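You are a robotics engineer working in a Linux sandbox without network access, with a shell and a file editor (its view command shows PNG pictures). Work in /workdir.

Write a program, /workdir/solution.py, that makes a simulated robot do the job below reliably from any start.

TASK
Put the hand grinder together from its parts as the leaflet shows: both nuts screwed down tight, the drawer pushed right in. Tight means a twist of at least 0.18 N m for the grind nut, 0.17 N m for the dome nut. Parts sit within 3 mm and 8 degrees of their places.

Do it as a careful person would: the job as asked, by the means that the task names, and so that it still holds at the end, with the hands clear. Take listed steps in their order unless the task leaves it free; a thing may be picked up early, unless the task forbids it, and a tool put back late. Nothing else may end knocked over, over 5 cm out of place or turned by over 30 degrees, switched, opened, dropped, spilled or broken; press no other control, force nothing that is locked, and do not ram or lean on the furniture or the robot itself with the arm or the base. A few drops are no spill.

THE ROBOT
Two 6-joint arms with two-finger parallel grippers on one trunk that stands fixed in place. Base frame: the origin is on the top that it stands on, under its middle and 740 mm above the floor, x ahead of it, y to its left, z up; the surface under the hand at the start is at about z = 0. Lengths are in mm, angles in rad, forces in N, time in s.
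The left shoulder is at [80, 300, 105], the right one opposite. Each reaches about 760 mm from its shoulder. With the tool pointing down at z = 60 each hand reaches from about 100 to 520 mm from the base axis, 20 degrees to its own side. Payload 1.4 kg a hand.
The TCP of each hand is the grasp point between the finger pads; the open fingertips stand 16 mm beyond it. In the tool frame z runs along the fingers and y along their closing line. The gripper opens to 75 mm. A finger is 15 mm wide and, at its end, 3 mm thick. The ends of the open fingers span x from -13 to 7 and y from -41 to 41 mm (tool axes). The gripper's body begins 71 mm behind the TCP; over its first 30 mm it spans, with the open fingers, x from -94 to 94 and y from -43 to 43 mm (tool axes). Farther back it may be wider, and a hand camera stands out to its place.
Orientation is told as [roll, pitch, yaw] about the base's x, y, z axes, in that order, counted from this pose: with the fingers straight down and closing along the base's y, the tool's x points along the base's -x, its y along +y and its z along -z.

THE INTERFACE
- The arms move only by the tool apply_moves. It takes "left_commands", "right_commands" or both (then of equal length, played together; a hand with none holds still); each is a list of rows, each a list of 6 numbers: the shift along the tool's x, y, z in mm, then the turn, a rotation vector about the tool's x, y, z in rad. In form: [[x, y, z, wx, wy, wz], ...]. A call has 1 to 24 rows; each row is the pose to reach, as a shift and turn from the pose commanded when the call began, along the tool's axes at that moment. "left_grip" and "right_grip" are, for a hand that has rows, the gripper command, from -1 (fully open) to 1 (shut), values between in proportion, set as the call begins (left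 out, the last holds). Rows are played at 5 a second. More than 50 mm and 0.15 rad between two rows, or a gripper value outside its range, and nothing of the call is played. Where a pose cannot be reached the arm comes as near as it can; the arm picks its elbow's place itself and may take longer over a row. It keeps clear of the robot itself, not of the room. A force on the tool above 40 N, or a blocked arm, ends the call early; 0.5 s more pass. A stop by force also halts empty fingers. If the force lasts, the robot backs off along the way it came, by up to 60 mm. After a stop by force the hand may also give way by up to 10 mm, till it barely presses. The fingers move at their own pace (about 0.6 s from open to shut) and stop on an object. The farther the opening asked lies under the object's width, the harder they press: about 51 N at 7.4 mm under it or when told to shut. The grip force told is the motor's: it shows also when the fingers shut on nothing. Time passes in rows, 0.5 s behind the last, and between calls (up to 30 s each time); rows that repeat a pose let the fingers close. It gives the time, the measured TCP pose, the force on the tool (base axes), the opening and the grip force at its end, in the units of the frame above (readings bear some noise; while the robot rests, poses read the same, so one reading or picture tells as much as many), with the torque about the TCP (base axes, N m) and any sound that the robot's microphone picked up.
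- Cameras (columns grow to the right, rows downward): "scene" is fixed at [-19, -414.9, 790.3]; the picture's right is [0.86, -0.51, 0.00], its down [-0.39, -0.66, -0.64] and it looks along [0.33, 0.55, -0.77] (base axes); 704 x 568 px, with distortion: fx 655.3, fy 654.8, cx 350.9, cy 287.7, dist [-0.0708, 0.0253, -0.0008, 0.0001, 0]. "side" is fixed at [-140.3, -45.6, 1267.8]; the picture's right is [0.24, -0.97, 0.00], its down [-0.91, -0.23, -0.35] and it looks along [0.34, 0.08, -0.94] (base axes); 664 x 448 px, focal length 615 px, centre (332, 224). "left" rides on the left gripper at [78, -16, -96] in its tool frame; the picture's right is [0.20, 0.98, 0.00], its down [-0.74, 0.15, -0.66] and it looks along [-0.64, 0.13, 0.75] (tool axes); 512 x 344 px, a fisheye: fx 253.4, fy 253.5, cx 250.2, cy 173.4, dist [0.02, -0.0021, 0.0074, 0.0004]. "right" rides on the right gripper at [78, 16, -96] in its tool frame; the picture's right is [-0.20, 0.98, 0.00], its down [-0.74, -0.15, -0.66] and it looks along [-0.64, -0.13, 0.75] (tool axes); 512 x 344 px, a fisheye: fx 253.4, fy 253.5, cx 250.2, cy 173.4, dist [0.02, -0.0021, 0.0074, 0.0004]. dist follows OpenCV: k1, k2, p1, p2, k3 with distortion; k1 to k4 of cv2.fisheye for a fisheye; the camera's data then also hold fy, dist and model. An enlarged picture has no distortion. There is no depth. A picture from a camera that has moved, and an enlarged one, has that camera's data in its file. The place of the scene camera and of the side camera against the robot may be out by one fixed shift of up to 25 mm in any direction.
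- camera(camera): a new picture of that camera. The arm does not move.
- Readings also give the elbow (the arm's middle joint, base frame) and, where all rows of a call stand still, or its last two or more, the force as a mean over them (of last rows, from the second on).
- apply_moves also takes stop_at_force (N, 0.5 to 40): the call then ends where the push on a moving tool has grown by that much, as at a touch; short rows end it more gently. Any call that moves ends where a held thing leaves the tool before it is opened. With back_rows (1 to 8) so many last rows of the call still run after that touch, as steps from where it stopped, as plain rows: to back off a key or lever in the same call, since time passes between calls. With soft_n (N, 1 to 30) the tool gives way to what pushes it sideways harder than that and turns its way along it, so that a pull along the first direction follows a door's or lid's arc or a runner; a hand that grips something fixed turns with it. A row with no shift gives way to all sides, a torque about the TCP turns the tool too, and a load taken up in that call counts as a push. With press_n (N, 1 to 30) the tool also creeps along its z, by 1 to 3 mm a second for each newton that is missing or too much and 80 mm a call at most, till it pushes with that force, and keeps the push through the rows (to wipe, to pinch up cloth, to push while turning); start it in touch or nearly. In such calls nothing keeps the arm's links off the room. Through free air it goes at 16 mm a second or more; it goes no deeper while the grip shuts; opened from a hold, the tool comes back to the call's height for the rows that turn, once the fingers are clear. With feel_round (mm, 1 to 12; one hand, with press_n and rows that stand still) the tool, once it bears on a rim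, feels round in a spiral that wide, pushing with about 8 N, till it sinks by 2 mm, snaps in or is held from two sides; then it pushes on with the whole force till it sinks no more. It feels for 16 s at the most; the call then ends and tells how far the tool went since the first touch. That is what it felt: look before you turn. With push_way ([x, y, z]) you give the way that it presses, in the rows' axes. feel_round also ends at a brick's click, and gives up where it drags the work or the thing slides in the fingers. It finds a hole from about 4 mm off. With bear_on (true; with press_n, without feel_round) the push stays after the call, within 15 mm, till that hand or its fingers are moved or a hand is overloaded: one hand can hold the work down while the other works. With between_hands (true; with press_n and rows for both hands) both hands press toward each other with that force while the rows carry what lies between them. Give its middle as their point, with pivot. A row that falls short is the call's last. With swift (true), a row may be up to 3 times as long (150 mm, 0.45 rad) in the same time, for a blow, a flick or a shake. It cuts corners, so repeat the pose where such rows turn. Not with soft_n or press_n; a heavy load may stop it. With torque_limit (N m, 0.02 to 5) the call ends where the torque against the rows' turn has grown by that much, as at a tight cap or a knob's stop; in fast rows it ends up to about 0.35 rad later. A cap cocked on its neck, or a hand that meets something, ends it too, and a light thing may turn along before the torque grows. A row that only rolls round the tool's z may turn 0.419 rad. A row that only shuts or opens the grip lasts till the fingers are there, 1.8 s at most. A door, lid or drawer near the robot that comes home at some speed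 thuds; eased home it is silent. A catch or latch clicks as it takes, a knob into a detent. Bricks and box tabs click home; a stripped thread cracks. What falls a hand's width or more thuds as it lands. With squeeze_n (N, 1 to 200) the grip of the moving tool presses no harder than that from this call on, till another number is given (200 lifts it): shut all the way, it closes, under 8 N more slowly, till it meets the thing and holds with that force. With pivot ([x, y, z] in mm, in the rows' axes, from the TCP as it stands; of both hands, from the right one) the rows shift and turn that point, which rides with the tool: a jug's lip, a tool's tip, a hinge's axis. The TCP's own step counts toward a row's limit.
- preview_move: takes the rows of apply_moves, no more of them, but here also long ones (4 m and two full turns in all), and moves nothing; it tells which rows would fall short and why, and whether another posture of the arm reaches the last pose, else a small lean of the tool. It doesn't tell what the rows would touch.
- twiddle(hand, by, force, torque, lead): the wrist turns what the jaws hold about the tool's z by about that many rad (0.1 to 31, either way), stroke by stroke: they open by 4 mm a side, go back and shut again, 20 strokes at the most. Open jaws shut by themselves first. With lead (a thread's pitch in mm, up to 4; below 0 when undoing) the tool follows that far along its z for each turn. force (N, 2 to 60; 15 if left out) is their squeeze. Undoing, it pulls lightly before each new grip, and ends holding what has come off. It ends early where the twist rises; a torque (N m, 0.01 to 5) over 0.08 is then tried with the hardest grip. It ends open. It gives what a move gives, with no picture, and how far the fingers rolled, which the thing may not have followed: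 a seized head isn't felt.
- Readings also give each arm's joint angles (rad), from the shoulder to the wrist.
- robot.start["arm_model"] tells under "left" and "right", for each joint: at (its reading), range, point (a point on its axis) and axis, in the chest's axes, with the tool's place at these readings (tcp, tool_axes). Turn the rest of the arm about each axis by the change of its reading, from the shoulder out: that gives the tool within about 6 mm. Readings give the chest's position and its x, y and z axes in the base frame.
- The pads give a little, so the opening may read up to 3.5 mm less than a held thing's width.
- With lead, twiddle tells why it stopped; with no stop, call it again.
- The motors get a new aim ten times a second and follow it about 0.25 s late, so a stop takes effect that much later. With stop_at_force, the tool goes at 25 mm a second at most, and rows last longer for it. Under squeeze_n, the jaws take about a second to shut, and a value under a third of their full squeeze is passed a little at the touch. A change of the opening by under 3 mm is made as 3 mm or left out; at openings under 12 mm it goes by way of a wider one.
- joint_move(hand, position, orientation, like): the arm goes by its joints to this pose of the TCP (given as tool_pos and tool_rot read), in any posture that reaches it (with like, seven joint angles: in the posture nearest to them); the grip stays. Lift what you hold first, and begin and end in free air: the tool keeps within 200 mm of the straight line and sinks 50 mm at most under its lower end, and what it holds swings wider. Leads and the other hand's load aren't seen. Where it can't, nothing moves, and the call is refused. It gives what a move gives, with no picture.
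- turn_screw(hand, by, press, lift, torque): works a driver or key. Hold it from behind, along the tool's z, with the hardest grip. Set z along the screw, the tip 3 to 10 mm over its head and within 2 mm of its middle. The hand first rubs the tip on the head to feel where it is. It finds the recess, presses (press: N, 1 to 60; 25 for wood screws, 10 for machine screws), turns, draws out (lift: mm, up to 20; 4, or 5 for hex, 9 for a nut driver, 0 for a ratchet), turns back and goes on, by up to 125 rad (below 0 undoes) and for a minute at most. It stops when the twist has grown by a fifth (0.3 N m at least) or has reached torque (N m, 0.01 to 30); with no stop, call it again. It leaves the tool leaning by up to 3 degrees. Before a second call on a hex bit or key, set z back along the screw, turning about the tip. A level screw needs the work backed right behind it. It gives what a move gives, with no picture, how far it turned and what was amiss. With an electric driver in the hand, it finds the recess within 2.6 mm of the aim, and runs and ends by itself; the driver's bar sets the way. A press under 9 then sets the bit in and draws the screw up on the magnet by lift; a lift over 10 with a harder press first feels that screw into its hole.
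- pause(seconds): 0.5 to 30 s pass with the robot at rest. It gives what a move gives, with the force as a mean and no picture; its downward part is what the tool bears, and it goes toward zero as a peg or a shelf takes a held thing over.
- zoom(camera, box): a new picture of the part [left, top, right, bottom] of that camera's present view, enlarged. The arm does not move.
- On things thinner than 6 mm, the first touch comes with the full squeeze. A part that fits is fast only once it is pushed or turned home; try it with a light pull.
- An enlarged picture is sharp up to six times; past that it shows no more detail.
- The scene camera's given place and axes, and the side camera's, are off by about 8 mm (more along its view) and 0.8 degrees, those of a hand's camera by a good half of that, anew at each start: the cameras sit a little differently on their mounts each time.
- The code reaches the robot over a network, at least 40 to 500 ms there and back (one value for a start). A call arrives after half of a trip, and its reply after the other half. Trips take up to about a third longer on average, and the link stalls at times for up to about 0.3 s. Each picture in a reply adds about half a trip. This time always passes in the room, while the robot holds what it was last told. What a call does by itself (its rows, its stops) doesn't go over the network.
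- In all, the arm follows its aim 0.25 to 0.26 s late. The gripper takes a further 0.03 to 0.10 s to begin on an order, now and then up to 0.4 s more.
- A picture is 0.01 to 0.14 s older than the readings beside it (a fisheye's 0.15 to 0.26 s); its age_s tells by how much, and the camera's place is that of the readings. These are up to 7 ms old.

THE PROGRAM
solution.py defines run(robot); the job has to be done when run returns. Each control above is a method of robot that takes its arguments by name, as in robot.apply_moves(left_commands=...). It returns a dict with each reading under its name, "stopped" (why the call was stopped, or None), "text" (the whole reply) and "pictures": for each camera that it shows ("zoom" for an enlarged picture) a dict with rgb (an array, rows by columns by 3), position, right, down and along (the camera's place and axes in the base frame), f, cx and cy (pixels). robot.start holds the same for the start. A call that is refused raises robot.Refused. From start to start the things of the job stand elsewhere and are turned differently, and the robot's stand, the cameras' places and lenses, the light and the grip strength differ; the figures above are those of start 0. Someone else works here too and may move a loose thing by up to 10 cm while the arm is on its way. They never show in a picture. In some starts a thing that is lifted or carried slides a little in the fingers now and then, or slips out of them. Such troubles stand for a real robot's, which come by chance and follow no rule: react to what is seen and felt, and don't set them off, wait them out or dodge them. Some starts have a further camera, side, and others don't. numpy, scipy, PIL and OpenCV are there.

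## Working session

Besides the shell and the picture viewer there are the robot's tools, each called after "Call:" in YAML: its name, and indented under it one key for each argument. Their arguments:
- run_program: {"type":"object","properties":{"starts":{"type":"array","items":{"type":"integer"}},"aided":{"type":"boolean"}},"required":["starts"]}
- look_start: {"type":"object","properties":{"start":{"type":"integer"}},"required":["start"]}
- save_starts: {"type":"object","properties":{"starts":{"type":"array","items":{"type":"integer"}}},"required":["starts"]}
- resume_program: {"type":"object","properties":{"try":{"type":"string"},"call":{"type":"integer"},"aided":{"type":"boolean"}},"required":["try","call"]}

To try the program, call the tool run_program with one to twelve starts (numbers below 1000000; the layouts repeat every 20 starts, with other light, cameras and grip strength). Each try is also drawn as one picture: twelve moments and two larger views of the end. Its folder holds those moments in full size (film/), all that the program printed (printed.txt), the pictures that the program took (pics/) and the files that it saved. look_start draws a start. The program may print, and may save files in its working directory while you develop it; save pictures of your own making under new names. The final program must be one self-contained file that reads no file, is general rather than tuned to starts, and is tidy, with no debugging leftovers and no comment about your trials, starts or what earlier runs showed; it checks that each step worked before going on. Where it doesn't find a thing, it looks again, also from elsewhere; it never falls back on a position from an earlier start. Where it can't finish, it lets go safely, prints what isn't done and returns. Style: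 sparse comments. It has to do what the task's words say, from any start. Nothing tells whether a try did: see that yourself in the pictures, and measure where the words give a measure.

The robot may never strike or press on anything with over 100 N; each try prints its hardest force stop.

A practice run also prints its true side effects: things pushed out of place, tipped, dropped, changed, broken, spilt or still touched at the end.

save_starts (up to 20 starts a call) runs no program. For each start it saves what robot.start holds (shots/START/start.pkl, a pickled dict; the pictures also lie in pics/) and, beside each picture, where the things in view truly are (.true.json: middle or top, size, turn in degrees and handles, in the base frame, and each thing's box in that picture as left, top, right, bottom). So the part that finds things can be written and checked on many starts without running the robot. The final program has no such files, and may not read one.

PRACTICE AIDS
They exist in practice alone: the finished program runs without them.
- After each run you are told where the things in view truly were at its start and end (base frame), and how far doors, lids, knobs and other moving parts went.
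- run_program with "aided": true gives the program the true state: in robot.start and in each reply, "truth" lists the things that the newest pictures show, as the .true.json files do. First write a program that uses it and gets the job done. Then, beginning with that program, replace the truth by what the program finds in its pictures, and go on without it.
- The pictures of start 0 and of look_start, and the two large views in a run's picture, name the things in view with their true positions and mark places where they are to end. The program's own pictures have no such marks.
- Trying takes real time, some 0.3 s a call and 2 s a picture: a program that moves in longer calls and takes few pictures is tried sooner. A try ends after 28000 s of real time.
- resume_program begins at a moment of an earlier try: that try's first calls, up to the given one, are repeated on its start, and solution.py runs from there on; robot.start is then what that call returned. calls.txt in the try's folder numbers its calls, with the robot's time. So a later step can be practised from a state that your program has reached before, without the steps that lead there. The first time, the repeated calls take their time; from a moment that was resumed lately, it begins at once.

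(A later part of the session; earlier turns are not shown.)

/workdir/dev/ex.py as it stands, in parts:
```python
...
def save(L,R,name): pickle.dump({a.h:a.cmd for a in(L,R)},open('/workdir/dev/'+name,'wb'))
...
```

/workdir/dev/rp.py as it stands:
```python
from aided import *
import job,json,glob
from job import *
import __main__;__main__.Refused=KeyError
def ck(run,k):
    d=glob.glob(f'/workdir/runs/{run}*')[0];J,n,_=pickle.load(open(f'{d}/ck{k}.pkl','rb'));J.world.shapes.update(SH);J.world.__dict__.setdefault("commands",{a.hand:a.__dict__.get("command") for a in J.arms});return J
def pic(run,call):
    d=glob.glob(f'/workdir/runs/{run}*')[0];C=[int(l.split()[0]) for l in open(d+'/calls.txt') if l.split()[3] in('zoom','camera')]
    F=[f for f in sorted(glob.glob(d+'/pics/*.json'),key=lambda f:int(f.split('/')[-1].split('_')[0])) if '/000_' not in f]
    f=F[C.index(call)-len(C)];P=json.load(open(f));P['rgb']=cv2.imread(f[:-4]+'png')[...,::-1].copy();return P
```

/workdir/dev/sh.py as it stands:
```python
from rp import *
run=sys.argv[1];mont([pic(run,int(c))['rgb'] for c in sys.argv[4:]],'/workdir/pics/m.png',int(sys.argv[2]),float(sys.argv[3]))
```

Call:
run_program:
  starts: [173,174,175,176,177,178,179,180,181,182,183,184]

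```text
start 173: the program ran to its end; ended at 1254 s after 624 calls; force stops 0; side effects: none; picture: runs/073_start173/film.png
truly, at the start (base frame, mm): hand grinder body middle [383.0, 98.0, 93.0], turned -15.0 degrees; cone burr middle [366.0, 323.0, 21.0], turned 59.0 degrees; ring burr middle [284.0, 252.0, 20.0], turned 19.0 degrees; copper hopper middle [380.0, 237.0, 36.0], turned -91.0 degrees; lock ring middle [166.0, -123.0, 5.0], turned 8.0 degrees; hand grinder crank middle [181.0, -8.0, 28.0], turned -161.0 degrees; hand grinder drawer middle [397.0, -124.0, 31.0], turned -167.0 degrees; grind nut middle [275.0, 28.0, 15.0], turned 92.0 degrees; dome nut middle [240.0, -160.0, 20.0], turned -119.0 degrees; green staff t-shirt middle [392.0, 519.0, 40.0], its own corners (two of the hem, then the upper outer ends) [[455.0, 410.0, 2.0], [273.0, 537.0, 2.0], [278.0, 520.0, 19.0], [445.0, 520.0, 1.0]], the middle of its top edge [320.0, 576.0, 11.0], 14% lying open; grinder parts board middle [326.0, 78.0, 5.0], turned -91.0 degrees; grinder leaflet middle [590.0, 11.0, 133.0], turned -93.0 degrees; label roll middle [811.0, 372.0, 189.0], turned 89.0 degrees; coffee filter bag middle [806.0, 139.0, 168.0], turned 100.0 degrees
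truly, at the end (base frame, mm): hand grinder body middle [383.0, 97.0, 93.0], turned -15.0 degrees; cone burr middle [382.0, 94.0, 85.0], turned 105.0 degrees; ring burr middle [382.0, 95.0, 84.0], turned -27.0 degrees; copper hopper middle [381.0, 94.0, 108.0], turned 167.0 degrees; lock ring middle [382.0, 95.0, 149.0], turned 28.0 degrees; hand grinder crank middle [423.0, 85.0, 172.0], turned -14.0 degrees; hand grinder drawer middle [376.0, 72.0, 45.0], turned -16.0 degrees; grind nut middle [382.0, 94.0, 139.0], turned 70.0 degrees; dome nut middle [382.0, 94.0, 176.0], turned -106.0 degrees; grinder parts board middle [327.0, 78.0, 5.0], turned -91.0 degrees
Done: the body turned to where it can be worked on
Done: the cone burr fitted
Done: the ring burr fitted
Done: the hopper fitted
Done: the grind nut fitted
Done: the grind nut tightened
Done: the lock ring fitted
Done: room made for the crank
Trying again: a part slipped out of the left hand
Done: the crank fitted
Done: the dome nut fitted
Done: the dome nut run down
Done: the crank lined up
Done: the dome nut tightened
Done: the crank checked
Done: the drawer fitted
Done: the drawer pushed in
Done: the crank checked again

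start 174: the program ran to its end; ended at 1129 s after 582 calls; force stops 0; side effects: none; picture: runs/073_start174/film.png
truly, at the start (base frame, mm): hand grinder body middle [419.0, 69.0, 93.0], turned -83.0 degrees; cone burr middle [324.0, 96.0, 21.0], turned 161.0 degrees; ring burr middle [152.0, 163.0, 15.0], turned -110.0 degrees; copper hopper middle [345.0, 196.0, 36.0], turned -79.0 degrees; lock ring middle [240.0, 70.0, 15.0], turned -63.0 degrees; hand grinder crank middle [308.0, -172.0, 28.0], turned -84.0 degrees; hand grinder drawer middle [401.0, -138.0, 31.0], turned -102.0 degrees; grind nut middle [208.0, -59.0, 15.0], turned -28.0 degrees; dome nut middle [219.0, -225.0, 20.0], turned 53.0 degrees; green staff t-shirt middle [341.0, 445.0, 40.0], its own corners (two of the hem, then the upper outer ends) [[416.0, 344.0, 2.0], [221.0, 448.0, 2.0], [228.0, 432.0, 19.0], [393.0, 452.0, 1.0]], the middle of its top edge [263.0, 492.0, 11.0], 14% lying open; grinder parts board middle [327.0, -12.0, 5.0], turned -84.0 degrees; grinder leaflet middle [600.0, -5.0, 133.0], turned -84.0 degrees; label printer cover middle [775.0, 454.0, 246.0], turned to -0.0 degrees (shut 0.0, open 100.0); coffee filter bag middle [797.0, 117.0, 168.0], turned 107.0 degrees
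truly, at the end (base frame, mm): hand grinder body middle [419.0, 69.0, 93.0], turned -83.0 degrees; cone burr middle [416.0, 69.0, 85.0], turned 77.0 degrees; ring burr middle [416.0, 68.0, 84.0], turned 171.0 degrees; copper hopper middle [415.0, 69.0, 108.0], turned -81.0 degrees; lock ring middle [416.0, 69.0, 149.0], turned -44.0 degrees; hand grinder crank middle [424.0, 28.0, 172.0], turned -79.0 degrees; hand grinder drawer middle [394.0, 66.0, 45.0], turned -83.0 degrees; grind nut middle [416.0, 69.0, 139.0], turned -3.0 degrees; dome nut middle [416.0, 69.0, 176.0], turned 85.0 degrees; green staff t-shirt middle [341.0, 445.0, 40.0], its own corners (two of the hem, then the upper outer ends) [[416.0, 344.0, 2.0], [221.0, 448.0, 2.0], [228.0, 432.0, 19.0], [393.0, 452.0, 1.0]], the middle of its top edge [263.0, 492.0, 11.0], 14% lying open; grinder parts board middle [328.0, -12.0, 5.0], turned -84.0 degrees
truly, parts that move: label printer cover turns from 0 (shut) to 100 (open) degrees: -0 at the start, -0 to -0 on the way, -0 at the end
Done: the body turned to where it can be worked on
Trying again: the cone burr is not where it was
Done: the cone burr fitted
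Done: the ring burr fitted
Done: the hopper fitted
Done: the grind nut fitted
Done: the grind nut tightened
Done: the lock ring fitted
Done: room made for the crank
Done: the crank fitted
Done: the dome nut fitted
Done: the dome nut run down
Done: the crank lined up
Done: the dome nut tightened
Done: the crank checked
Done: the drawer fitted
Done: the drawer pushed in
Done: the crank checked again

start 175: the program ran to its end; ended at 1152 s after 597 calls; force stops 0; side effects: none; picture: runs/073_start175/film.png
truly, at the start (base frame, mm): hand grinder body middle [358.0, 114.0, 93.0], turned -1.0 degrees; cone burr middle [180.0, -87.0, 21.0], turned -108.0 degrees; ring burr middle [244.0, 112.0, 20.0], turned 114.0 degrees; copper hopper middle [220.0, 305.0, 36.0], turned 83.0 degrees; lock ring middle [179.0, 61.0, 15.0], turned -15.0 degrees; hand grinder crank middle [270.0, -77.0, 28.0], turned -94.0 degrees; hand grinder drawer middle [363.0, -117.0, 31.0], turned 75.0 degrees; grind nut middle [164.0, -14.0, 13.0], turned -108.0 degrees; dome nut middle [201.0, -134.0, 20.0], turned -94.0 degrees; grinder leaflet middle [614.0, 173.0, 133.0], turned -96.0 degrees; green staff t-shirt middle [447.0, 532.0, 40.0], its own corners (two of the hem, then the upper outer ends) [[499.0, 417.0, 2.0], [330.0, 561.0, 2.0], [334.0, 544.0, 19.0], [500.0, 528.0, 1.0]], the middle of its top edge [381.0, 595.0, 11.0], 14% lying open; grinder parts board middle [315.0, 77.0, 5.0], turned -94.0 degrees
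truly, at the end (base frame, mm): hand grinder body middle [358.0, 114.0, 93.0], turned -1.0 degrees; cone burr middle [358.0, 111.0, 85.0], turned -60.0 degrees; ring burr middle [358.0, 111.0, 84.0], turned 115.0 degrees; copper hopper middle [357.0, 111.0, 108.0], turned 1.0 degrees; lock ring middle [357.0, 111.0, 149.0], turned 13.0 degrees; hand grinder crank middle [400.0, 109.0, 172.0], turned -4.0 degrees; hand grinder drawer middle [357.0, 88.0, 45.0], turned -1.0 degrees; grind nut middle [358.0, 111.0, 139.0], turned 124.0 degrees; dome nut middle [358.0, 111.0, 176.0], turned -67.0 degrees; grinder parts board middle [315.0, 77.0, 5.0], turned -94.0 degrees; grinder leaflet middle [614.0, 173.0, 133.0], turned -96.0 degrees
Done: the body turned to where it can be worked on
Done: the cone burr fitted
Done: the ring burr fitted
Done: the hopper fitted
Done: the grind nut fitted
Done: the grind nut tightened
Done: the lock ring fitted
Done: room made for the crank
Done: the crank fitted
Done: the dome nut fitted
Done: the dome nut run down
Done: the crank lined up
Done: the dome nut tightened
Done: the crank checked
Done: the drawer fitted
Done: the drawer pushed in
Done: the crank checked again

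start 176: the program ran to its end; ended at 1187 s after 586 calls; force stops 0; side effects: none; picture: runs/073_start176/film.png
truly, at the start (base frame, mm): hand grinder body middle [370.0, 90.0, 93.0], turned -88.0 degrees; cone burr middle [328.0, 187.0, 21.0], turned 23.0 degrees; ring burr middle [398.0, 222.0, 20.0], turned -168.0 degrees; copper hopper middle [249.0, 110.0, 36.0], turned -94.0 degrees; lock ring middle [216.0, 34.0, 15.0], turned 133.0 degrees; hand grinder crank middle [234.0, 255.0, 28.0], turned 5.0 degrees; hand grinder drawer middle [394.0, -60.0, 31.0], turned 2.0 degrees; grind nut middle [280.0, -4.0, 15.0], turned 158.0 degrees; dome nut middle [183.0, -124.0, 14.0], turned 91.0 degrees; grinder parts board middle [332.0, 89.0, 5.0], turned -88.0 degrees; green staff t-shirt middle [414.0, 535.0, 40.0], its own corners (two of the hem, then the upper outer ends) [[477.0, 426.0, 2.0], [296.0, 554.0, 2.0], [301.0, 537.0, 19.0], [467.0, 536.0, 1.0]], the middle of its top edge [343.0, 592.0, 11.0], 14% lying open; grinder leaflet middle [613.0, 76.0, 133.0], turned -92.0 degrees; label roll middle [832.0, 385.0, 189.0], turned 88.0 degrees
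truly, at the end (base frame, mm): hand grinder body middle [371.0, 90.0, 93.0], turned -89.0 degrees; cone burr middle [368.0, 90.0, 85.0], turned 84.0 degrees; ring burr middle [368.0, 90.0, 84.0], turned -140.0 degrees; copper hopper middle [367.0, 90.0, 108.0], turned -87.0 degrees; lock ring middle [368.0, 91.0, 149.0], turned 114.0 degrees; hand grinder crank middle [369.0, 48.0, 172.0], turned -88.0 degrees; hand grinder drawer middle [345.0, 90.0, 45.0], turned -89.0 degrees; grind nut middle [367.0, 90.0, 139.0], turned -178.0 degrees; dome nut middle [367.0, 90.0, 176.0], turned -154.0 degrees; grinder parts board middle [332.0, 89.0, 5.0], turned -88.0 degrees
Done: the body turned to where it can be worked on
Done: the cone burr fitted
Done: the ring burr fitted
Done: the hopper fitted
Done: the grind nut fitted
Done: the grind nut tightened
Trying again: the lock ring does not show between the fingers
Trying again: the lock ring is not where it was
Done: the lock ring fitted
Done: room made for the crank
Trying again: no clear way for the right arm
Done: the crank fitted
Done: the dome nut fitted
Done: the dome nut run down
Done: the crank lined up
Done: the dome nut tightened
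Done: the crank checked
Done: the drawer fitted
Done: the drawer pushed in
Done: the crank checked again

start 177: the program ran to its end; ended at 1244 s after 586 calls; force stops 0; side effects: none; picture: runs/073_start177/film.png
truly, at the start (base frame, mm): hand grinder body middle [363.0, -5.0, 93.0], turned -82.0 degrees; cone burr middle [263.0, -25.0, 21.0], turned 173.0 degrees; ring burr middle [238.0, 147.0, 20.0], turned 85.0 degrees; copper hopper middle [399.0, 211.0, 36.0], turned -169.0 degrees; lock ring middle [276.0, -189.0, 15.0], turned 159.0 degrees; hand grinder crank middle [312.0, -171.0, 28.0], turned -82.0 degrees; hand grinder drawer middle [418.0, -164.0, 31.0], turned -82.0 degrees; grind nut middle [194.0, -72.0, 15.0], turned 55.0 degrees; dome nut middle [256.0, -240.0, 20.0], turned -82.0 degrees; green staff t-shirt middle [338.0, 461.0, 40.0], its own corners (two of the hem, then the upper outer ends) [[415.0, 361.0, 2.0], [218.0, 462.0, 2.0], [225.0, 446.0, 19.0], [390.0, 469.0, 1.0]], the middle of its top edge [259.0, 507.0, 11.0], 14% lying open; grinder parts board middle [325.0, -11.0, 5.0], turned -82.0 degrees; grinder leaflet middle [600.0, -8.0, 133.0], turned -82.0 degrees; coffee filter bag middle [798.0, 139.0, 168.0], turned 108.0 degrees; label printer cover middle [772.0, 476.0, 246.0], turned to -0.0 degrees (shut 0.0, open 100.0)
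truly, at the end (base frame, mm): hand grinder body middle [363.0, -5.0, 93.0], turned -82.0 degrees; cone burr middle [360.0, -6.0, 85.0], turned 165.0 degrees; ring burr middle [359.0, -6.0, 84.0], turned 84.0 degrees; copper hopper middle [359.0, -5.0, 108.0], turned 100.0 degrees; lock ring middle [359.0, -5.0, 149.0], turned -127.0 degrees; hand grinder crank middle [372.0, -46.0, 172.0], turned -74.0 degrees; hand grinder drawer middle [380.0, -139.0, 31.0], turned -61.0 degrees; grind nut middle [360.0, -6.0, 139.0], turned 82.0 degrees; dome nut middle [360.0, -6.0, 176.0], turned -27.0 degrees; green staff t-shirt middle [338.0, 461.0, 40.0], its own corners (two of the hem, then the upper outer ends) [[415.0, 361.0, 2.0], [218.0, 462.0, 2.0], [225.0, 446.0, 19.0], [390.0, 469.0, 1.0]], the middle of its top edge [259.0, 507.0, 11.0], 14% lying open; grinder parts board middle [325.0, -11.0, 5.0], turned -82.0 degrees
truly, parts that move: label printer cover turns from 0 (shut) to 100 (open) degrees: -0 at the start, -0 to -0 on the way, -0 at the end
Done: the body turned to where it can be worked on
Done: the cone burr fitted
Done: the ring burr fitted
Done: the hopper fitted
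Done: the grind nut fitted
Done: the grind nut tightened
Done: the lock ring fitted
Done: room made for the crank
Done: the crank fitted
Done: the dome nut fitted
Done: the dome nut run down
Done: the crank lined up
Done: the dome nut tightened
Done: the crank checked
Trying again: the drawer is not where it was
Trying again: the drawer was not gripped
Trying again: the drawer was not gripped
Trying again: the drawer was not gripped
Trying again: the drawer was not gripped
Trying again: the drawer was not gripped
Trying again: the drawer was not gripped
Trying again: the drawer was not gripped
Trying again: the drawer was not gripped
Trying again: the drawer was not gripped
Stopped, as it did not work in several tries. Not done: the drawer fitted; the drawer pushed in; the crank checked again

start 178: the program ran to its end; ended at 1247 s after 555 calls; force stops 0; side effects: none; picture: runs/073_start178/film.png
truly, at the start (base frame, mm): hand grinder body middle [344.0, 57.0, 93.0], turned 9.0 degrees; cone burr middle [196.0, 134.0, 21.0], turned 26.0 degrees; ring burr middle [283.0, 221.0, 20.0], turned -153.0 degrees; copper hopper middle [204.0, -99.0, 36.0], turned -24.0 degrees; lock ring middle [228.0, 63.0, 15.0], turned 137.0 degrees; hand grinder crank middle [293.0, -133.0, 28.0], turned -90.0 degrees; hand grinder drawer middle [399.0, -117.0, 31.0], turned 126.0 degrees; grind nut middle [206.0, 9.0, 15.0], turned -160.0 degrees; dome nut middle [201.0, -197.0, 20.0], turned -21.0 degrees; green staff t-shirt middle [372.0, 486.0, 40.0], its own corners (two of the hem, then the upper outer ends) [[442.0, 381.0, 2.0], [252.0, 495.0, 2.0], [258.0, 478.0, 19.0], [424.0, 490.0, 1.0]], the middle of its top edge [296.0, 537.0,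 11.0], 14% lying open; grinder parts board middle [328.0, 24.0, 5.0], turned -90.0 degrees; grinder leaflet middle [598.0, -13.0, 133.0], turned -89.0 degrees; coffee filter bag middle [810.0, 134.0, 168.0], turned 104.0 degrees
truly, at the end (base frame, mm): hand grinder body middle [345.0, 57.0, 93.0], turned 9.0 degrees; cone burr middle [345.0, 54.0, 85.0], turned 8.0 degrees; ring burr middle [345.0, 54.0, 84.0], turned 158.0 degrees; copper hopper middle [345.0, 54.0, 108.0], turned 11.0 degrees; lock ring middle [344.0, 54.0, 149.0], turned 151.0 degrees; hand grinder crank middle [386.0, 62.0, 172.0], turned 11.0 degrees; hand grinder drawer middle [349.0, 31.0, 45.0], turned 9.0 degrees; grind nut middle [345.0, 54.0, 139.0], turned 179.0 degrees; dome nut middle [345.0, 54.0, 176.0], turned 4.0 degrees; grinder parts board middle [328.0, 24.0, 5.0], turned -90.0 degrees; green staff t-shirt middle [372.0, 486.0, 40.0], its own corners (two of the hem, then the upper outer ends) [[442.0, 381.0, 2.0], [252.0, 495.0, 2.0], [258.0, 478.0, 19.0], [424.0, 490.0, 1.0]], the middle of its top edge [296.0, 537.0, 11.0], 14% lying open
Done: the body turned to where it can be worked on
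Done: the cone burr fitted
Done: the ring burr fitted
Done: the hopper fitted
Done: the grind nut fitted
Done: the grind nut tightened
Done: the lock ring fitted
Done: room made for the crank
Done: the crank fitted
Done: the dome nut fitted
Done: the dome nut run down
Done: the crank lined up
Done: the dome nut tightened
Done: the crank checked
Trying again: the drawer is not where it was
Done: the drawer fitted
Done: the drawer pushed in
Done: the crank checked again

start 179: the program ran to its end; ended at 1159 s after 535 calls; force stops 0; side effects: none; picture: runs/073_start179/film.png
truly, at the start (base frame, mm): hand grinder body middle [362.0, 4.0, 93.0], turned -175.0 degrees; cone burr middle [200.0, 132.0, 16.0], turned -105.0 degrees; ring burr middle [242.0, 225.0, 20.0], turned 98.0 degrees; copper hopper middle [372.0, 156.0, 36.0], turned -98.0 degrees; lock ring middle [238.0, 1.0, 15.0], turned -178.0 degrees; hand grinder crank middle [298.0, -147.0, 28.0], turned -94.0 degrees; hand grinder drawer middle [403.0, -163.0, 31.0], turned -94.0 degrees; grind nut middle [207.0, -87.0, 15.0], turned -85.0 degrees; dome nut middle [254.0, -186.0, 20.0], turned 120.0 degrees; green staff t-shirt middle [428.0, 449.0, 40.0], its own corners (two of the hem, then the upper outer ends) [[489.0, 339.0, 2.0], [309.0, 469.0, 2.0], [315.0, 451.0, 19.0], [481.0, 449.0, 1.0]], the middle of its top edge [357.0, 507.0, 11.0], 14% lying open; grinder parts board middle [345.0, 7.0, 5.0], turned -94.0 degrees; grinder leaflet middle [617.0, -8.0, 133.0], turned -90.0 degrees
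truly, at the end (base frame, mm): hand grinder body middle [365.0, 5.0, 93.0], turned -177.0 degrees; cone burr middle [364.0, 8.0, 85.0], turned 141.0 degrees; ring burr middle [365.0, 8.0, 84.0], turned 10.0 degrees; copper hopper middle [364.0, 8.0, 108.0], turned -175.0 degrees; lock ring middle [365.0, 8.0, 149.0], turned 170.0 degrees; hand grinder crank middle [323.0, 3.0, 172.0], turned -174.0 degrees; hand grinder drawer middle [362.0, 31.0, 45.0], turned -177.0 degrees; grind nut middle [364.0, 8.0, 139.0], turned -117.0 degrees; dome nut middle [364.0, 8.0, 176.0], turned 136.0 degrees; green staff t-shirt middle [428.0, 449.0, 40.0], its own corners (two of the hem, then the upper outer ends) [[489.0, 339.0, 2.0], [309.0, 469.0, 2.0], [315.0, 451.0, 19.0], [481.0, 449.0, 1.0]], the middle of its top edge [357.0, 507.0, 11.0], 14% lying open; grinder parts board middle [346.0, 6.0, 5.0], turned -94.0 degrees
truly, parts that move: label printer cover turns from 0 (shut) to 100 (open) degrees: -0 at the start, -0 to -0 on the way, -0 at the end
Done: the body turned to where it can be worked on
Done: the cone burr fitted
Done: the ring burr fitted
Done: the hopper fitted
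Done: the grind nut fitted
Done: the grind nut tightened
Done: the lock ring fitted
Done: room made for the crank
Done: the crank fitted
Done: the dome nut fitted
Done: the dome nut run down
Done: the crank lined up
Done: the dome nut tightened
Done: the crank checked
Done: the drawer fitted
Done: the drawer pushed in
Done: the crank checked again

start 180: the program ran to its end; ended at 1249 s after 641 calls; force stops 0; side effects: none; picture: runs/073_start180/film.png
truly, at the start (base frame, mm): hand grinder body middle [395.0, 14.0, 93.0], turned 139.0 degrees; cone burr middle [224.0, 151.0, 21.0], turned 167.0 degrees; ring burr middle [305.0, 310.0, 17.0], turned 61.0 degrees; copper hopper middle [458.0, 165.0, 36.0], turned 120.0 degrees; lock ring middle [220.0, -65.0, 15.0], turned -154.0 degrees; hand grinder crank middle [228.0, 59.0, 28.0], turned 90.0 degrees; hand grinder drawer middle [371.0, -134.0, 31.0], turned -101.0 degrees; grind nut middle [191.0, -27.0, 15.0], turned 0.0 degrees; dome nut middle [198.0, -176.0, 20.0], turned 154.0 degrees; green staff t-shirt middle [462.0, 492.0, 40.0], its own corners (two of the hem, then the upper outer ends) [[515.0, 377.0, 2.0], [345.0, 520.0, 2.0], [349.0, 502.0, 19.0], [515.0, 488.0, 1.0]], the middle of its top edge [395.0, 555.0, 11.0], 14% lying open; grinder parts board middle [333.0, 42.0, 5.0], turned -101.0 degrees; grinder leaflet middle [629.0, 44.0, 133.0], turned -95.0 degrees
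truly, at the end (base frame, mm): hand grinder body middle [396.0, 17.0, 93.0], turned -134.0 degrees; cone burr middle [394.0, 19.0, 85.0], turned -164.0 degrees; ring burr middle [394.0, 19.0, 84.0], turned -5.0 degrees; copper hopper middle [393.0, 19.0, 108.0], turned 48.0 degrees; lock ring middle [394.0, 19.0, 149.0], turned -145.0 degrees; hand grinder crank middle [364.0, -11.0, 172.0], turned -135.0 degrees; hand grinder drawer middle [377.0, 35.0, 45.0], turned -134.0 degrees; grind nut middle [394.0, 19.0, 139.0], turned 28.0 degrees; dome nut middle [394.0, 19.0, 176.0], turned -149.0 degrees; grinder parts board middle [333.0, 41.0, 5.0], turned -101.0 degrees
Done: the body turned to where it can be worked on
Done: the cone burr fitted
Done: the ring burr fitted
Done: the hopper fitted
Done: the grind nut fitted
Done: the grind nut tightened
Done: the lock ring fitted
Done: room made for the crank
Trying again: a part slipped out of the left hand
Done: the crank fitted
Done: the dome nut fitted
Done: the dome nut run down
Done: the crank lined up
Done: the dome nut tightened
Done: the crank checked
Done: the drawer fitted
Done: the drawer pushed in
Done: the crank checked again

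start 181: the program ran to its end; ended at 1135 s after 561 calls; force stops 0; side effects: none; picture: runs/073_start181/film.png
truly, at the start (base frame, mm): hand grinder body middle [390.0, 163.0, 93.0], turned 24.0 degrees; cone burr middle [464.0, 359.0, 14.0], turned -92.0 degrees; ring burr middle [226.0, 167.0, 20.0], turned -160.0 degrees; copper hopper middle [259.0, 383.0, 36.0], turned -59.0 degrees; lock ring middle [279.0, 62.0, 15.0], turned -94.0 degrees; hand grinder crank middle [182.0, 39.0, 18.0], turned -80.0 degrees; hand grinder drawer middle [383.0, -21.0, 31.0], turned 126.0 degrees; grind nut middle [246.0, 103.0, 15.0], turned 22.0 degrees; dome nut middle [280.0, -81.0, 20.0], turned 62.0 degrees; grinder parts board middle [320.0, 169.0, 5.0], turned -85.0 degrees; grinder leaflet middle [588.0, 194.0, 133.0], turned -85.0 degrees; green staff t-shirt middle [335.0, 626.0, 40.0], its own corners (two of the hem, then the upper outer ends) [[410.0, 525.0, 2.0], [214.0, 629.0, 2.0], [222.0, 613.0, 19.0], [387.0, 633.0, 1.0]], the middle of its top edge [257.0, 674.0, 11.0], 14% lying open; label roll middle [768.0, 528.0, 189.0], turned 95.0 degrees
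truly, at the end (base frame, mm): hand grinder body middle [390.0, 162.0, 93.0], turned 23.0 degrees; cone burr middle [391.0, 160.0, 85.0], turned 3.0 degrees; ring burr middle [391.0, 160.0, 84.0], turned 180.0 degrees; copper hopper middle [390.0, 159.0, 108.0], turned -155.0 degrees; lock ring middle [390.0, 159.0, 149.0], turned -77.0 degrees; hand grinder crank middle [429.0, 178.0, 172.0], turned 26.0 degrees; hand grinder drawer middle [419.0, 94.0, 43.0], turned 24.0 degrees; grind nut middle [391.0, 159.0, 139.0], turned 42.0 degrees; dome nut middle [391.0, 159.0, 176.0], turned 83.0 degrees; grinder parts board middle [320.0, 169.0, 5.0], turned -85.0 degrees; grinder leaflet middle [588.0, 194.0, 133.0], turned -85.0 degrees
Done: the body turned to where it can be worked on
Done: the cone burr fitted
Done: the ring burr fitted
Done: the hopper fitted
Done: the grind nut fitted
Done: the grind nut tightened
Done: the lock ring fitted
Done: room made for the crank
Done: the crank fitted
Done: the dome nut fitted
Done: the dome nut run down
Done: the crank lined up
Done: the dome nut tightened
Done: the crank checked
Done: the drawer fitted
Trying again: the right arm cannot reach
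Trying again: the right arm cannot reach
Trying again: the right arm cannot reach
Trying again: the right arm cannot reach
Trying again: the right arm cannot reach
Trying again: the right arm cannot reach
Trying again: the right arm cannot reach
Trying again: the right arm cannot reach
Trying again: the right arm cannot reach
Trying again: the right arm cannot reach
Stopped, as it did not work in several tries. Not done: the drawer pushed in; the crank checked again

start 182: the program ran to its end; ended at 1226 s after 614 calls; force stops 0; side effects: none; picture: runs/073_start182/film.png
truly, at the start (base frame, mm): hand grinder body middle [368.0, -41.0, 93.0], turned -91.0 degrees; cone burr middle [304.0, 135.0, 21.0], turned -152.0 degrees; ring burr middle [309.0, 223.0, 16.0], turned 144.0 degrees; copper hopper middle [415.0, 89.0, 36.0], turned -96.0 degrees; lock ring middle [176.0, 16.0, 5.0], turned 162.0 degrees; hand grinder crank middle [225.0, -17.0, 28.0], turned 75.0 degrees; hand grinder drawer middle [412.0, -229.0, 31.0], turned 142.0 degrees; grind nut middle [182.0, -130.0, 12.0], turned 71.0 degrees; dome nut middle [278.0, -275.0, 20.0], turned 28.0 degrees; green staff t-shirt middle [399.0, 412.0, 40.0], its own corners (two of the hem, then the upper outer ends) [[461.0, 303.0, 2.0], [280.0, 430.0, 2.0], [285.0, 413.0, 19.0], [452.0, 413.0, 1.0]], the middle of its top edge [327.0, 470.0, 11.0], 14% lying open; grinder parts board middle [330.0, -40.0, 5.0], turned -91.0 degrees; grinder leaflet middle [602.0, -63.0, 133.0], turned -92.0 degrees; label roll middle [817.0, 264.0, 189.0], turned 89.0 degrees
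truly, at the end (base frame, mm): hand grinder body middle [369.0, -41.0, 93.0], turned -91.0 degrees; cone burr middle [365.0, -41.0, 85.0], turned -173.0 degrees; ring burr middle [365.0, -40.0, 84.0], turned 47.0 degrees; copper hopper middle [365.0, -40.0, 108.0], turned -89.0 degrees; lock ring middle [366.0, -40.0, 149.0], turned -84.0 degrees; hand grinder crank middle [364.0, -83.0, 172.0], turned -92.0 degrees; hand grinder drawer middle [343.0, -40.0, 45.0], turned -91.0 degrees; grind nut middle [365.0, -41.0, 139.0], turned 163.0 degrees; dome nut middle [365.0, -41.0, 176.0], turned 50.0 degrees; green staff t-shirt middle [399.0, 412.0, 40.0], its own corners (two of the hem, then the upper outer ends) [[461.0, 303.0, 2.0], [280.0, 430.0, 2.0], [285.0, 413.0, 19.0], [452.0, 413.0, 1.0]], the middle of its top edge [327.0, 469.0, 12.0], 14% lying open; grinder parts board middle [330.0, -40.0, 5.0], turned -91.0 degrees
Done: the body turned to where it can be worked on
Done: the cone burr fitted
Done: the ring burr fitted
Done: the hopper fitted
Done: the grind nut fitted
Done: the grind nut tightened
Done: the lock ring fitted
Done: room made for the crank
Done: the crank fitted
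Done: the dome nut fitted
Done: the dome nut run down
Done: the crank lined up
Done: the dome nut tightened
Done: the crank checked
Done: the drawer fitted
Done: the drawer pushed in
Done: the crank checked again

start 183: the program ran to its end; ended at 1282 s after 559 calls; force stops 0; side effects: none; picture: runs/073_start183/film.png
truly, at the start (base frame, mm): hand grinder body middle [384.0, 58.0, 93.0], turned 163.0 degrees; cone burr middle [147.0, 273.0, 16.0], turned 70.0 degrees; ring burr middle [188.0, 8.0, 20.0], turned 110.0 degrees; copper hopper middle [380.0, 239.0, 36.0], turned -138.0 degrees; lock ring middle [246.0, 110.0, 15.0], turned -115.0 degrees; hand grinder crank middle [303.0, -110.0, 28.0], turned -84.0 degrees; hand grinder drawer middle [409.0, -108.0, 31.0], turned -84.0 degrees; grind nut middle [123.0, 4.0, 5.0], turned -39.0 degrees; dome nut middle [147.0, -175.0, 11.0], turned -119.0 degrees; green staff t-shirt middle [333.0, 533.0, 40.0], its own corners (two of the hem, then the upper outer ends) [[410.0, 434.0, 2.0], [213.0, 535.0, 2.0], [220.0, 519.0, 19.0], [385.0, 541.0, 1.0]], the middle of its top edge [254.0, 580.0, 11.0], 14% lying open; grinder leaflet middle [588.0, 114.0, 133.0], turned -87.0 degrees; grinder parts board middle [323.0, 50.0, 5.0], turned -84.0 degrees; label roll middle [767.0, 443.0, 189.0], turned 96.0 degrees
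truly, at the end (base frame, mm): hand grinder body middle [384.0, 58.0, 93.0], turned 163.0 degrees; cone burr middle [386.0, 62.0, 85.0], turned -19.0 degrees; ring burr middle [386.0, 61.0, 84.0], turned 96.0 degrees; copper hopper middle [385.0, 62.0, 108.0], turned 165.0 degrees; lock ring middle [386.0, 61.0, 149.0], turned -101.0 degrees; hand grinder crank middle [345.0, 74.0, 172.0], turned 162.0 degrees; hand grinder drawer middle [391.0, 84.0, 45.0], turned 163.0 degrees; grind nut middle [385.0, 62.0, 139.0], turned 86.0 degrees; dome nut middle [385.0, 62.0, 176.0], turned -103.0 degrees; grinder parts board middle [323.0, 50.0, 5.0], turned -85.0 degrees; grinder leaflet middle [588.0, 114.0, 133.0], turned -87.0 degrees; green staff t-shirt middle [333.0, 533.0, 40.0], its own corners (two of the hem, then the upper outer ends) [[410.0, 434.0, 2.0], [213.0, 535.0, 2.0], [220.0, 519.0, 19.0], [385.0, 541.0, 1.0]], the middle of its top edge [254.0, 580.0, 11.0], 14% lying open
Done: the body turned to where it can be worked on
Done: the cone burr fitted
Done: the ring burr fitted
Done: the hopper fitted
Done: the grind nut fitted
Done: the grind nut tightened
Done: the lock ring fitted
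Done: room made for the crank
Done: the crank fitted
Done: the dome nut fitted
Done: the dome nut run down
Done: the crank lined up
Done: the dome nut tightened
Done: the crank checked
Done: the drawer fitted
Done: the drawer pushed in
Done: the crank checked again

start 184: the program ran to its end; ended at 1123 s after 556 calls; force stops 0; side effects: none; picture: runs/073_start184/film.png
truly, at the start (base frame, mm): hand grinder body middle [338.0, 36.0, 93.0], turned -97.0 degrees; cone burr middle [303.0, 251.0, 21.0], turned -53.0 degrees; ring burr middle [218.0, 180.0, 20.0], turned -91.0 degrees; copper hopper middle [433.0, 230.0, 36.0], turned 170.0 degrees; lock ring middle [235.0, 71.0, 15.0], turned -174.0 degrees; hand grinder crank middle [125.0, 16.0, 13.0], turned 86.0 degrees; hand grinder drawer middle [351.0, -132.0, 31.0], turned -97.0 degrees; grind nut middle [234.0, -38.0, 15.0], turned 154.0 degrees; dome nut middle [234.0, -194.0, 20.0], turned 43.0 degrees; green staff t-shirt middle [408.0, 474.0, 40.0], its own corners (two of the hem, then the upper outer ends) [[461.0, 360.0, 2.0], [291.0, 502.0, 2.0], [295.0, 485.0, 19.0], [461.0, 471.0, 1.0]], the middle of its top edge [342.0, 537.0, 11.0], 14% lying open; grinder parts board middle [300.0, 40.0, 5.0], turned -97.0 degrees; grinder leaflet middle [570.0, 0.0, 133.0], turned -96.0 degrees; label roll middle [812.0, 291.0, 189.0], turned 84.0 degrees
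truly, at the end (base frame, mm): hand grinder body middle [339.0, 35.0, 93.0], turned -97.0 degrees; cone burr middle [336.0, 35.0, 85.0], turned -75.0 degrees; ring burr middle [335.0, 35.0, 84.0], turned -141.0 degrees; copper hopper middle [335.0, 36.0, 108.0], turned 86.0 degrees; lock ring middle [335.0, 36.0, 149.0], turned -167.0 degrees; hand grinder crank middle [331.0, -7.0, 172.0], turned -96.0 degrees; hand grinder drawer middle [313.0, 38.0, 45.0], turned -97.0 degrees; grind nut middle [335.0, 35.0, 139.0], turned 141.0 degrees; dome nut middle [335.0, 35.0, 176.0], turned 117.0 degrees; grinder parts board middle [300.0, 40.0, 5.0], turned -97.0 degrees; green staff t-shirt middle [408.0, 474.0, 40.0], its own corners (two of the hem, then the upper outer ends) [[461.0, 360.0, 2.0], [291.0, 502.0, 2.0], [295.0, 485.0, 19.0], [461.0, 471.0, 1.0]], the middle of its top edge [342.0, 537.0, 11.0], 14% lying open
Done: the body turned to where it can be worked on
Done: the cone burr fitted
Done: the ring burr fitted
Done: the hopper fitted
Done: the grind nut fitted
Done: the grind nut tightened
Done: the lock ring fitted
Done: room made for the crank
Done: the crank fitted
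Done: the dome nut fitted
Done: the dome nut run down
Done: the crank lined up
Done: the dome nut tightened
Done: the crank checked
Done: the drawer fitted
Done: the drawer pushed in
Done: the crank checked again
```

```bash
cd /workdir; tail -n 125 runs/073_start177/calls.txt | awk '{printf "%s%s:%d ",$1,substr($4,1,1),$2}'; echo; echo; tail -n 32 runs/073_start181/calls.txt | awk '{printf "%s%s:%d ",$1,substr($4,1,1),$2}'; C=$(awk '($4=="zoom"||$4=="camera"){print $1}' runs/073_start177/calls.txt | tail -n 21 | head -n 12 | tr '\n' ' '); echo; echo $C; cd dev; python3 sh.py 073_start177 4 .6 $C; python3 -c "
from PIL import Image;import glob
a=Image.open('/workdir/pics/m.png');b=Image.open('/workdir/runs/073_start177/film.png').crop((0,400,1280,1000));M=Image.new('RGB',(max(a.width,1280),a.height+600));M.paste(a,(0,0));M.paste(b,(0,a.height));M.save('/workdir/pics/m177.png')"
```

```text
462z:1012 463z:1013 464a:1019 465z:1020 466z:1020 467z:1020 468z:1021 469a:1029 470z:1029 471a:1031 472a:1032 473a:1037 474c:1037 475c:1038 476c:1040 477c:1041 478z:1049 479z:1050 480z:1051 481z:1052 482z:1053 483z:1054 484z:1055 485z:1055 486a:1063 487z:1064 488a:1066 489z:1066 490a:1068 491a:1069 492a:1071 493a:1072 494a:1073 495a:1074 496a:1077 497a:1078 498a:1080 499a:1082 500a:1086 501z:1086 502a:1088 503z:1088 504a:1090 505a:1091 506a:1092 507a:1095 508a:1096 509a:1098 510a:1100 511a:1106 512z:1106 513a:1109 514z:1109 515a:1111 516a:1112 517a:1115 518a:1115 519a:1117 520a:1120 521a:1125 522z:1125 523a:1128 524z:1128 525a:1130 526a:1131 527a:1134 528a:1135 529a:1137 530a:1139 531a:1144 532z:1144 533a:1147 534z:1147 535a:1148 536a:1149 537a:1151 538a:1152 539a:1155 540a:1156 541a:1157 542a:1160 543a:1166 544z:1166 545a:1169 546z:1169 547a:1171 548a:1172 549a:1173 550a:1175 551a:1176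 552a:1178 553a:1180 554a:1186 555z:1186 556a:1188 557z:1189 558a:1190 559a:1191 560a:1194 561a:1195 562a:1197 563a:1199 564a:1204 565z:1205 566a:1207 567z:1207 568a:1209 569a:1210 570a:1211 571a:1214 572a:1215 573a:1217 574a:1219 575a:1224 576z:1225 577a:1227 578z:1227 579a:1229 580a:1230 581a:1231 582a:1234 583a:1235 584a:1237 585a:1239 586a:1244 

530a:1100 531a:1101 532a:1102 533a:1103 534z:1103 535z:1104 536a:1105 537a:1106 538a:1107 539a:1108 540a:1109 541a:1111 542a:1113 543a:1114 544a:1116 545a:1117 546z:1117 547z:1117 548z:1117 549z:1118 550a:1121 551a:1121 552a:1122 553a:1123 554a:1124 555a:1125 556a:1126 557a:1126 558a:1127 559a:1128 560a:1133 561a:1135 
483 484 485 487 489 501 503 512 514 522 524 532
```

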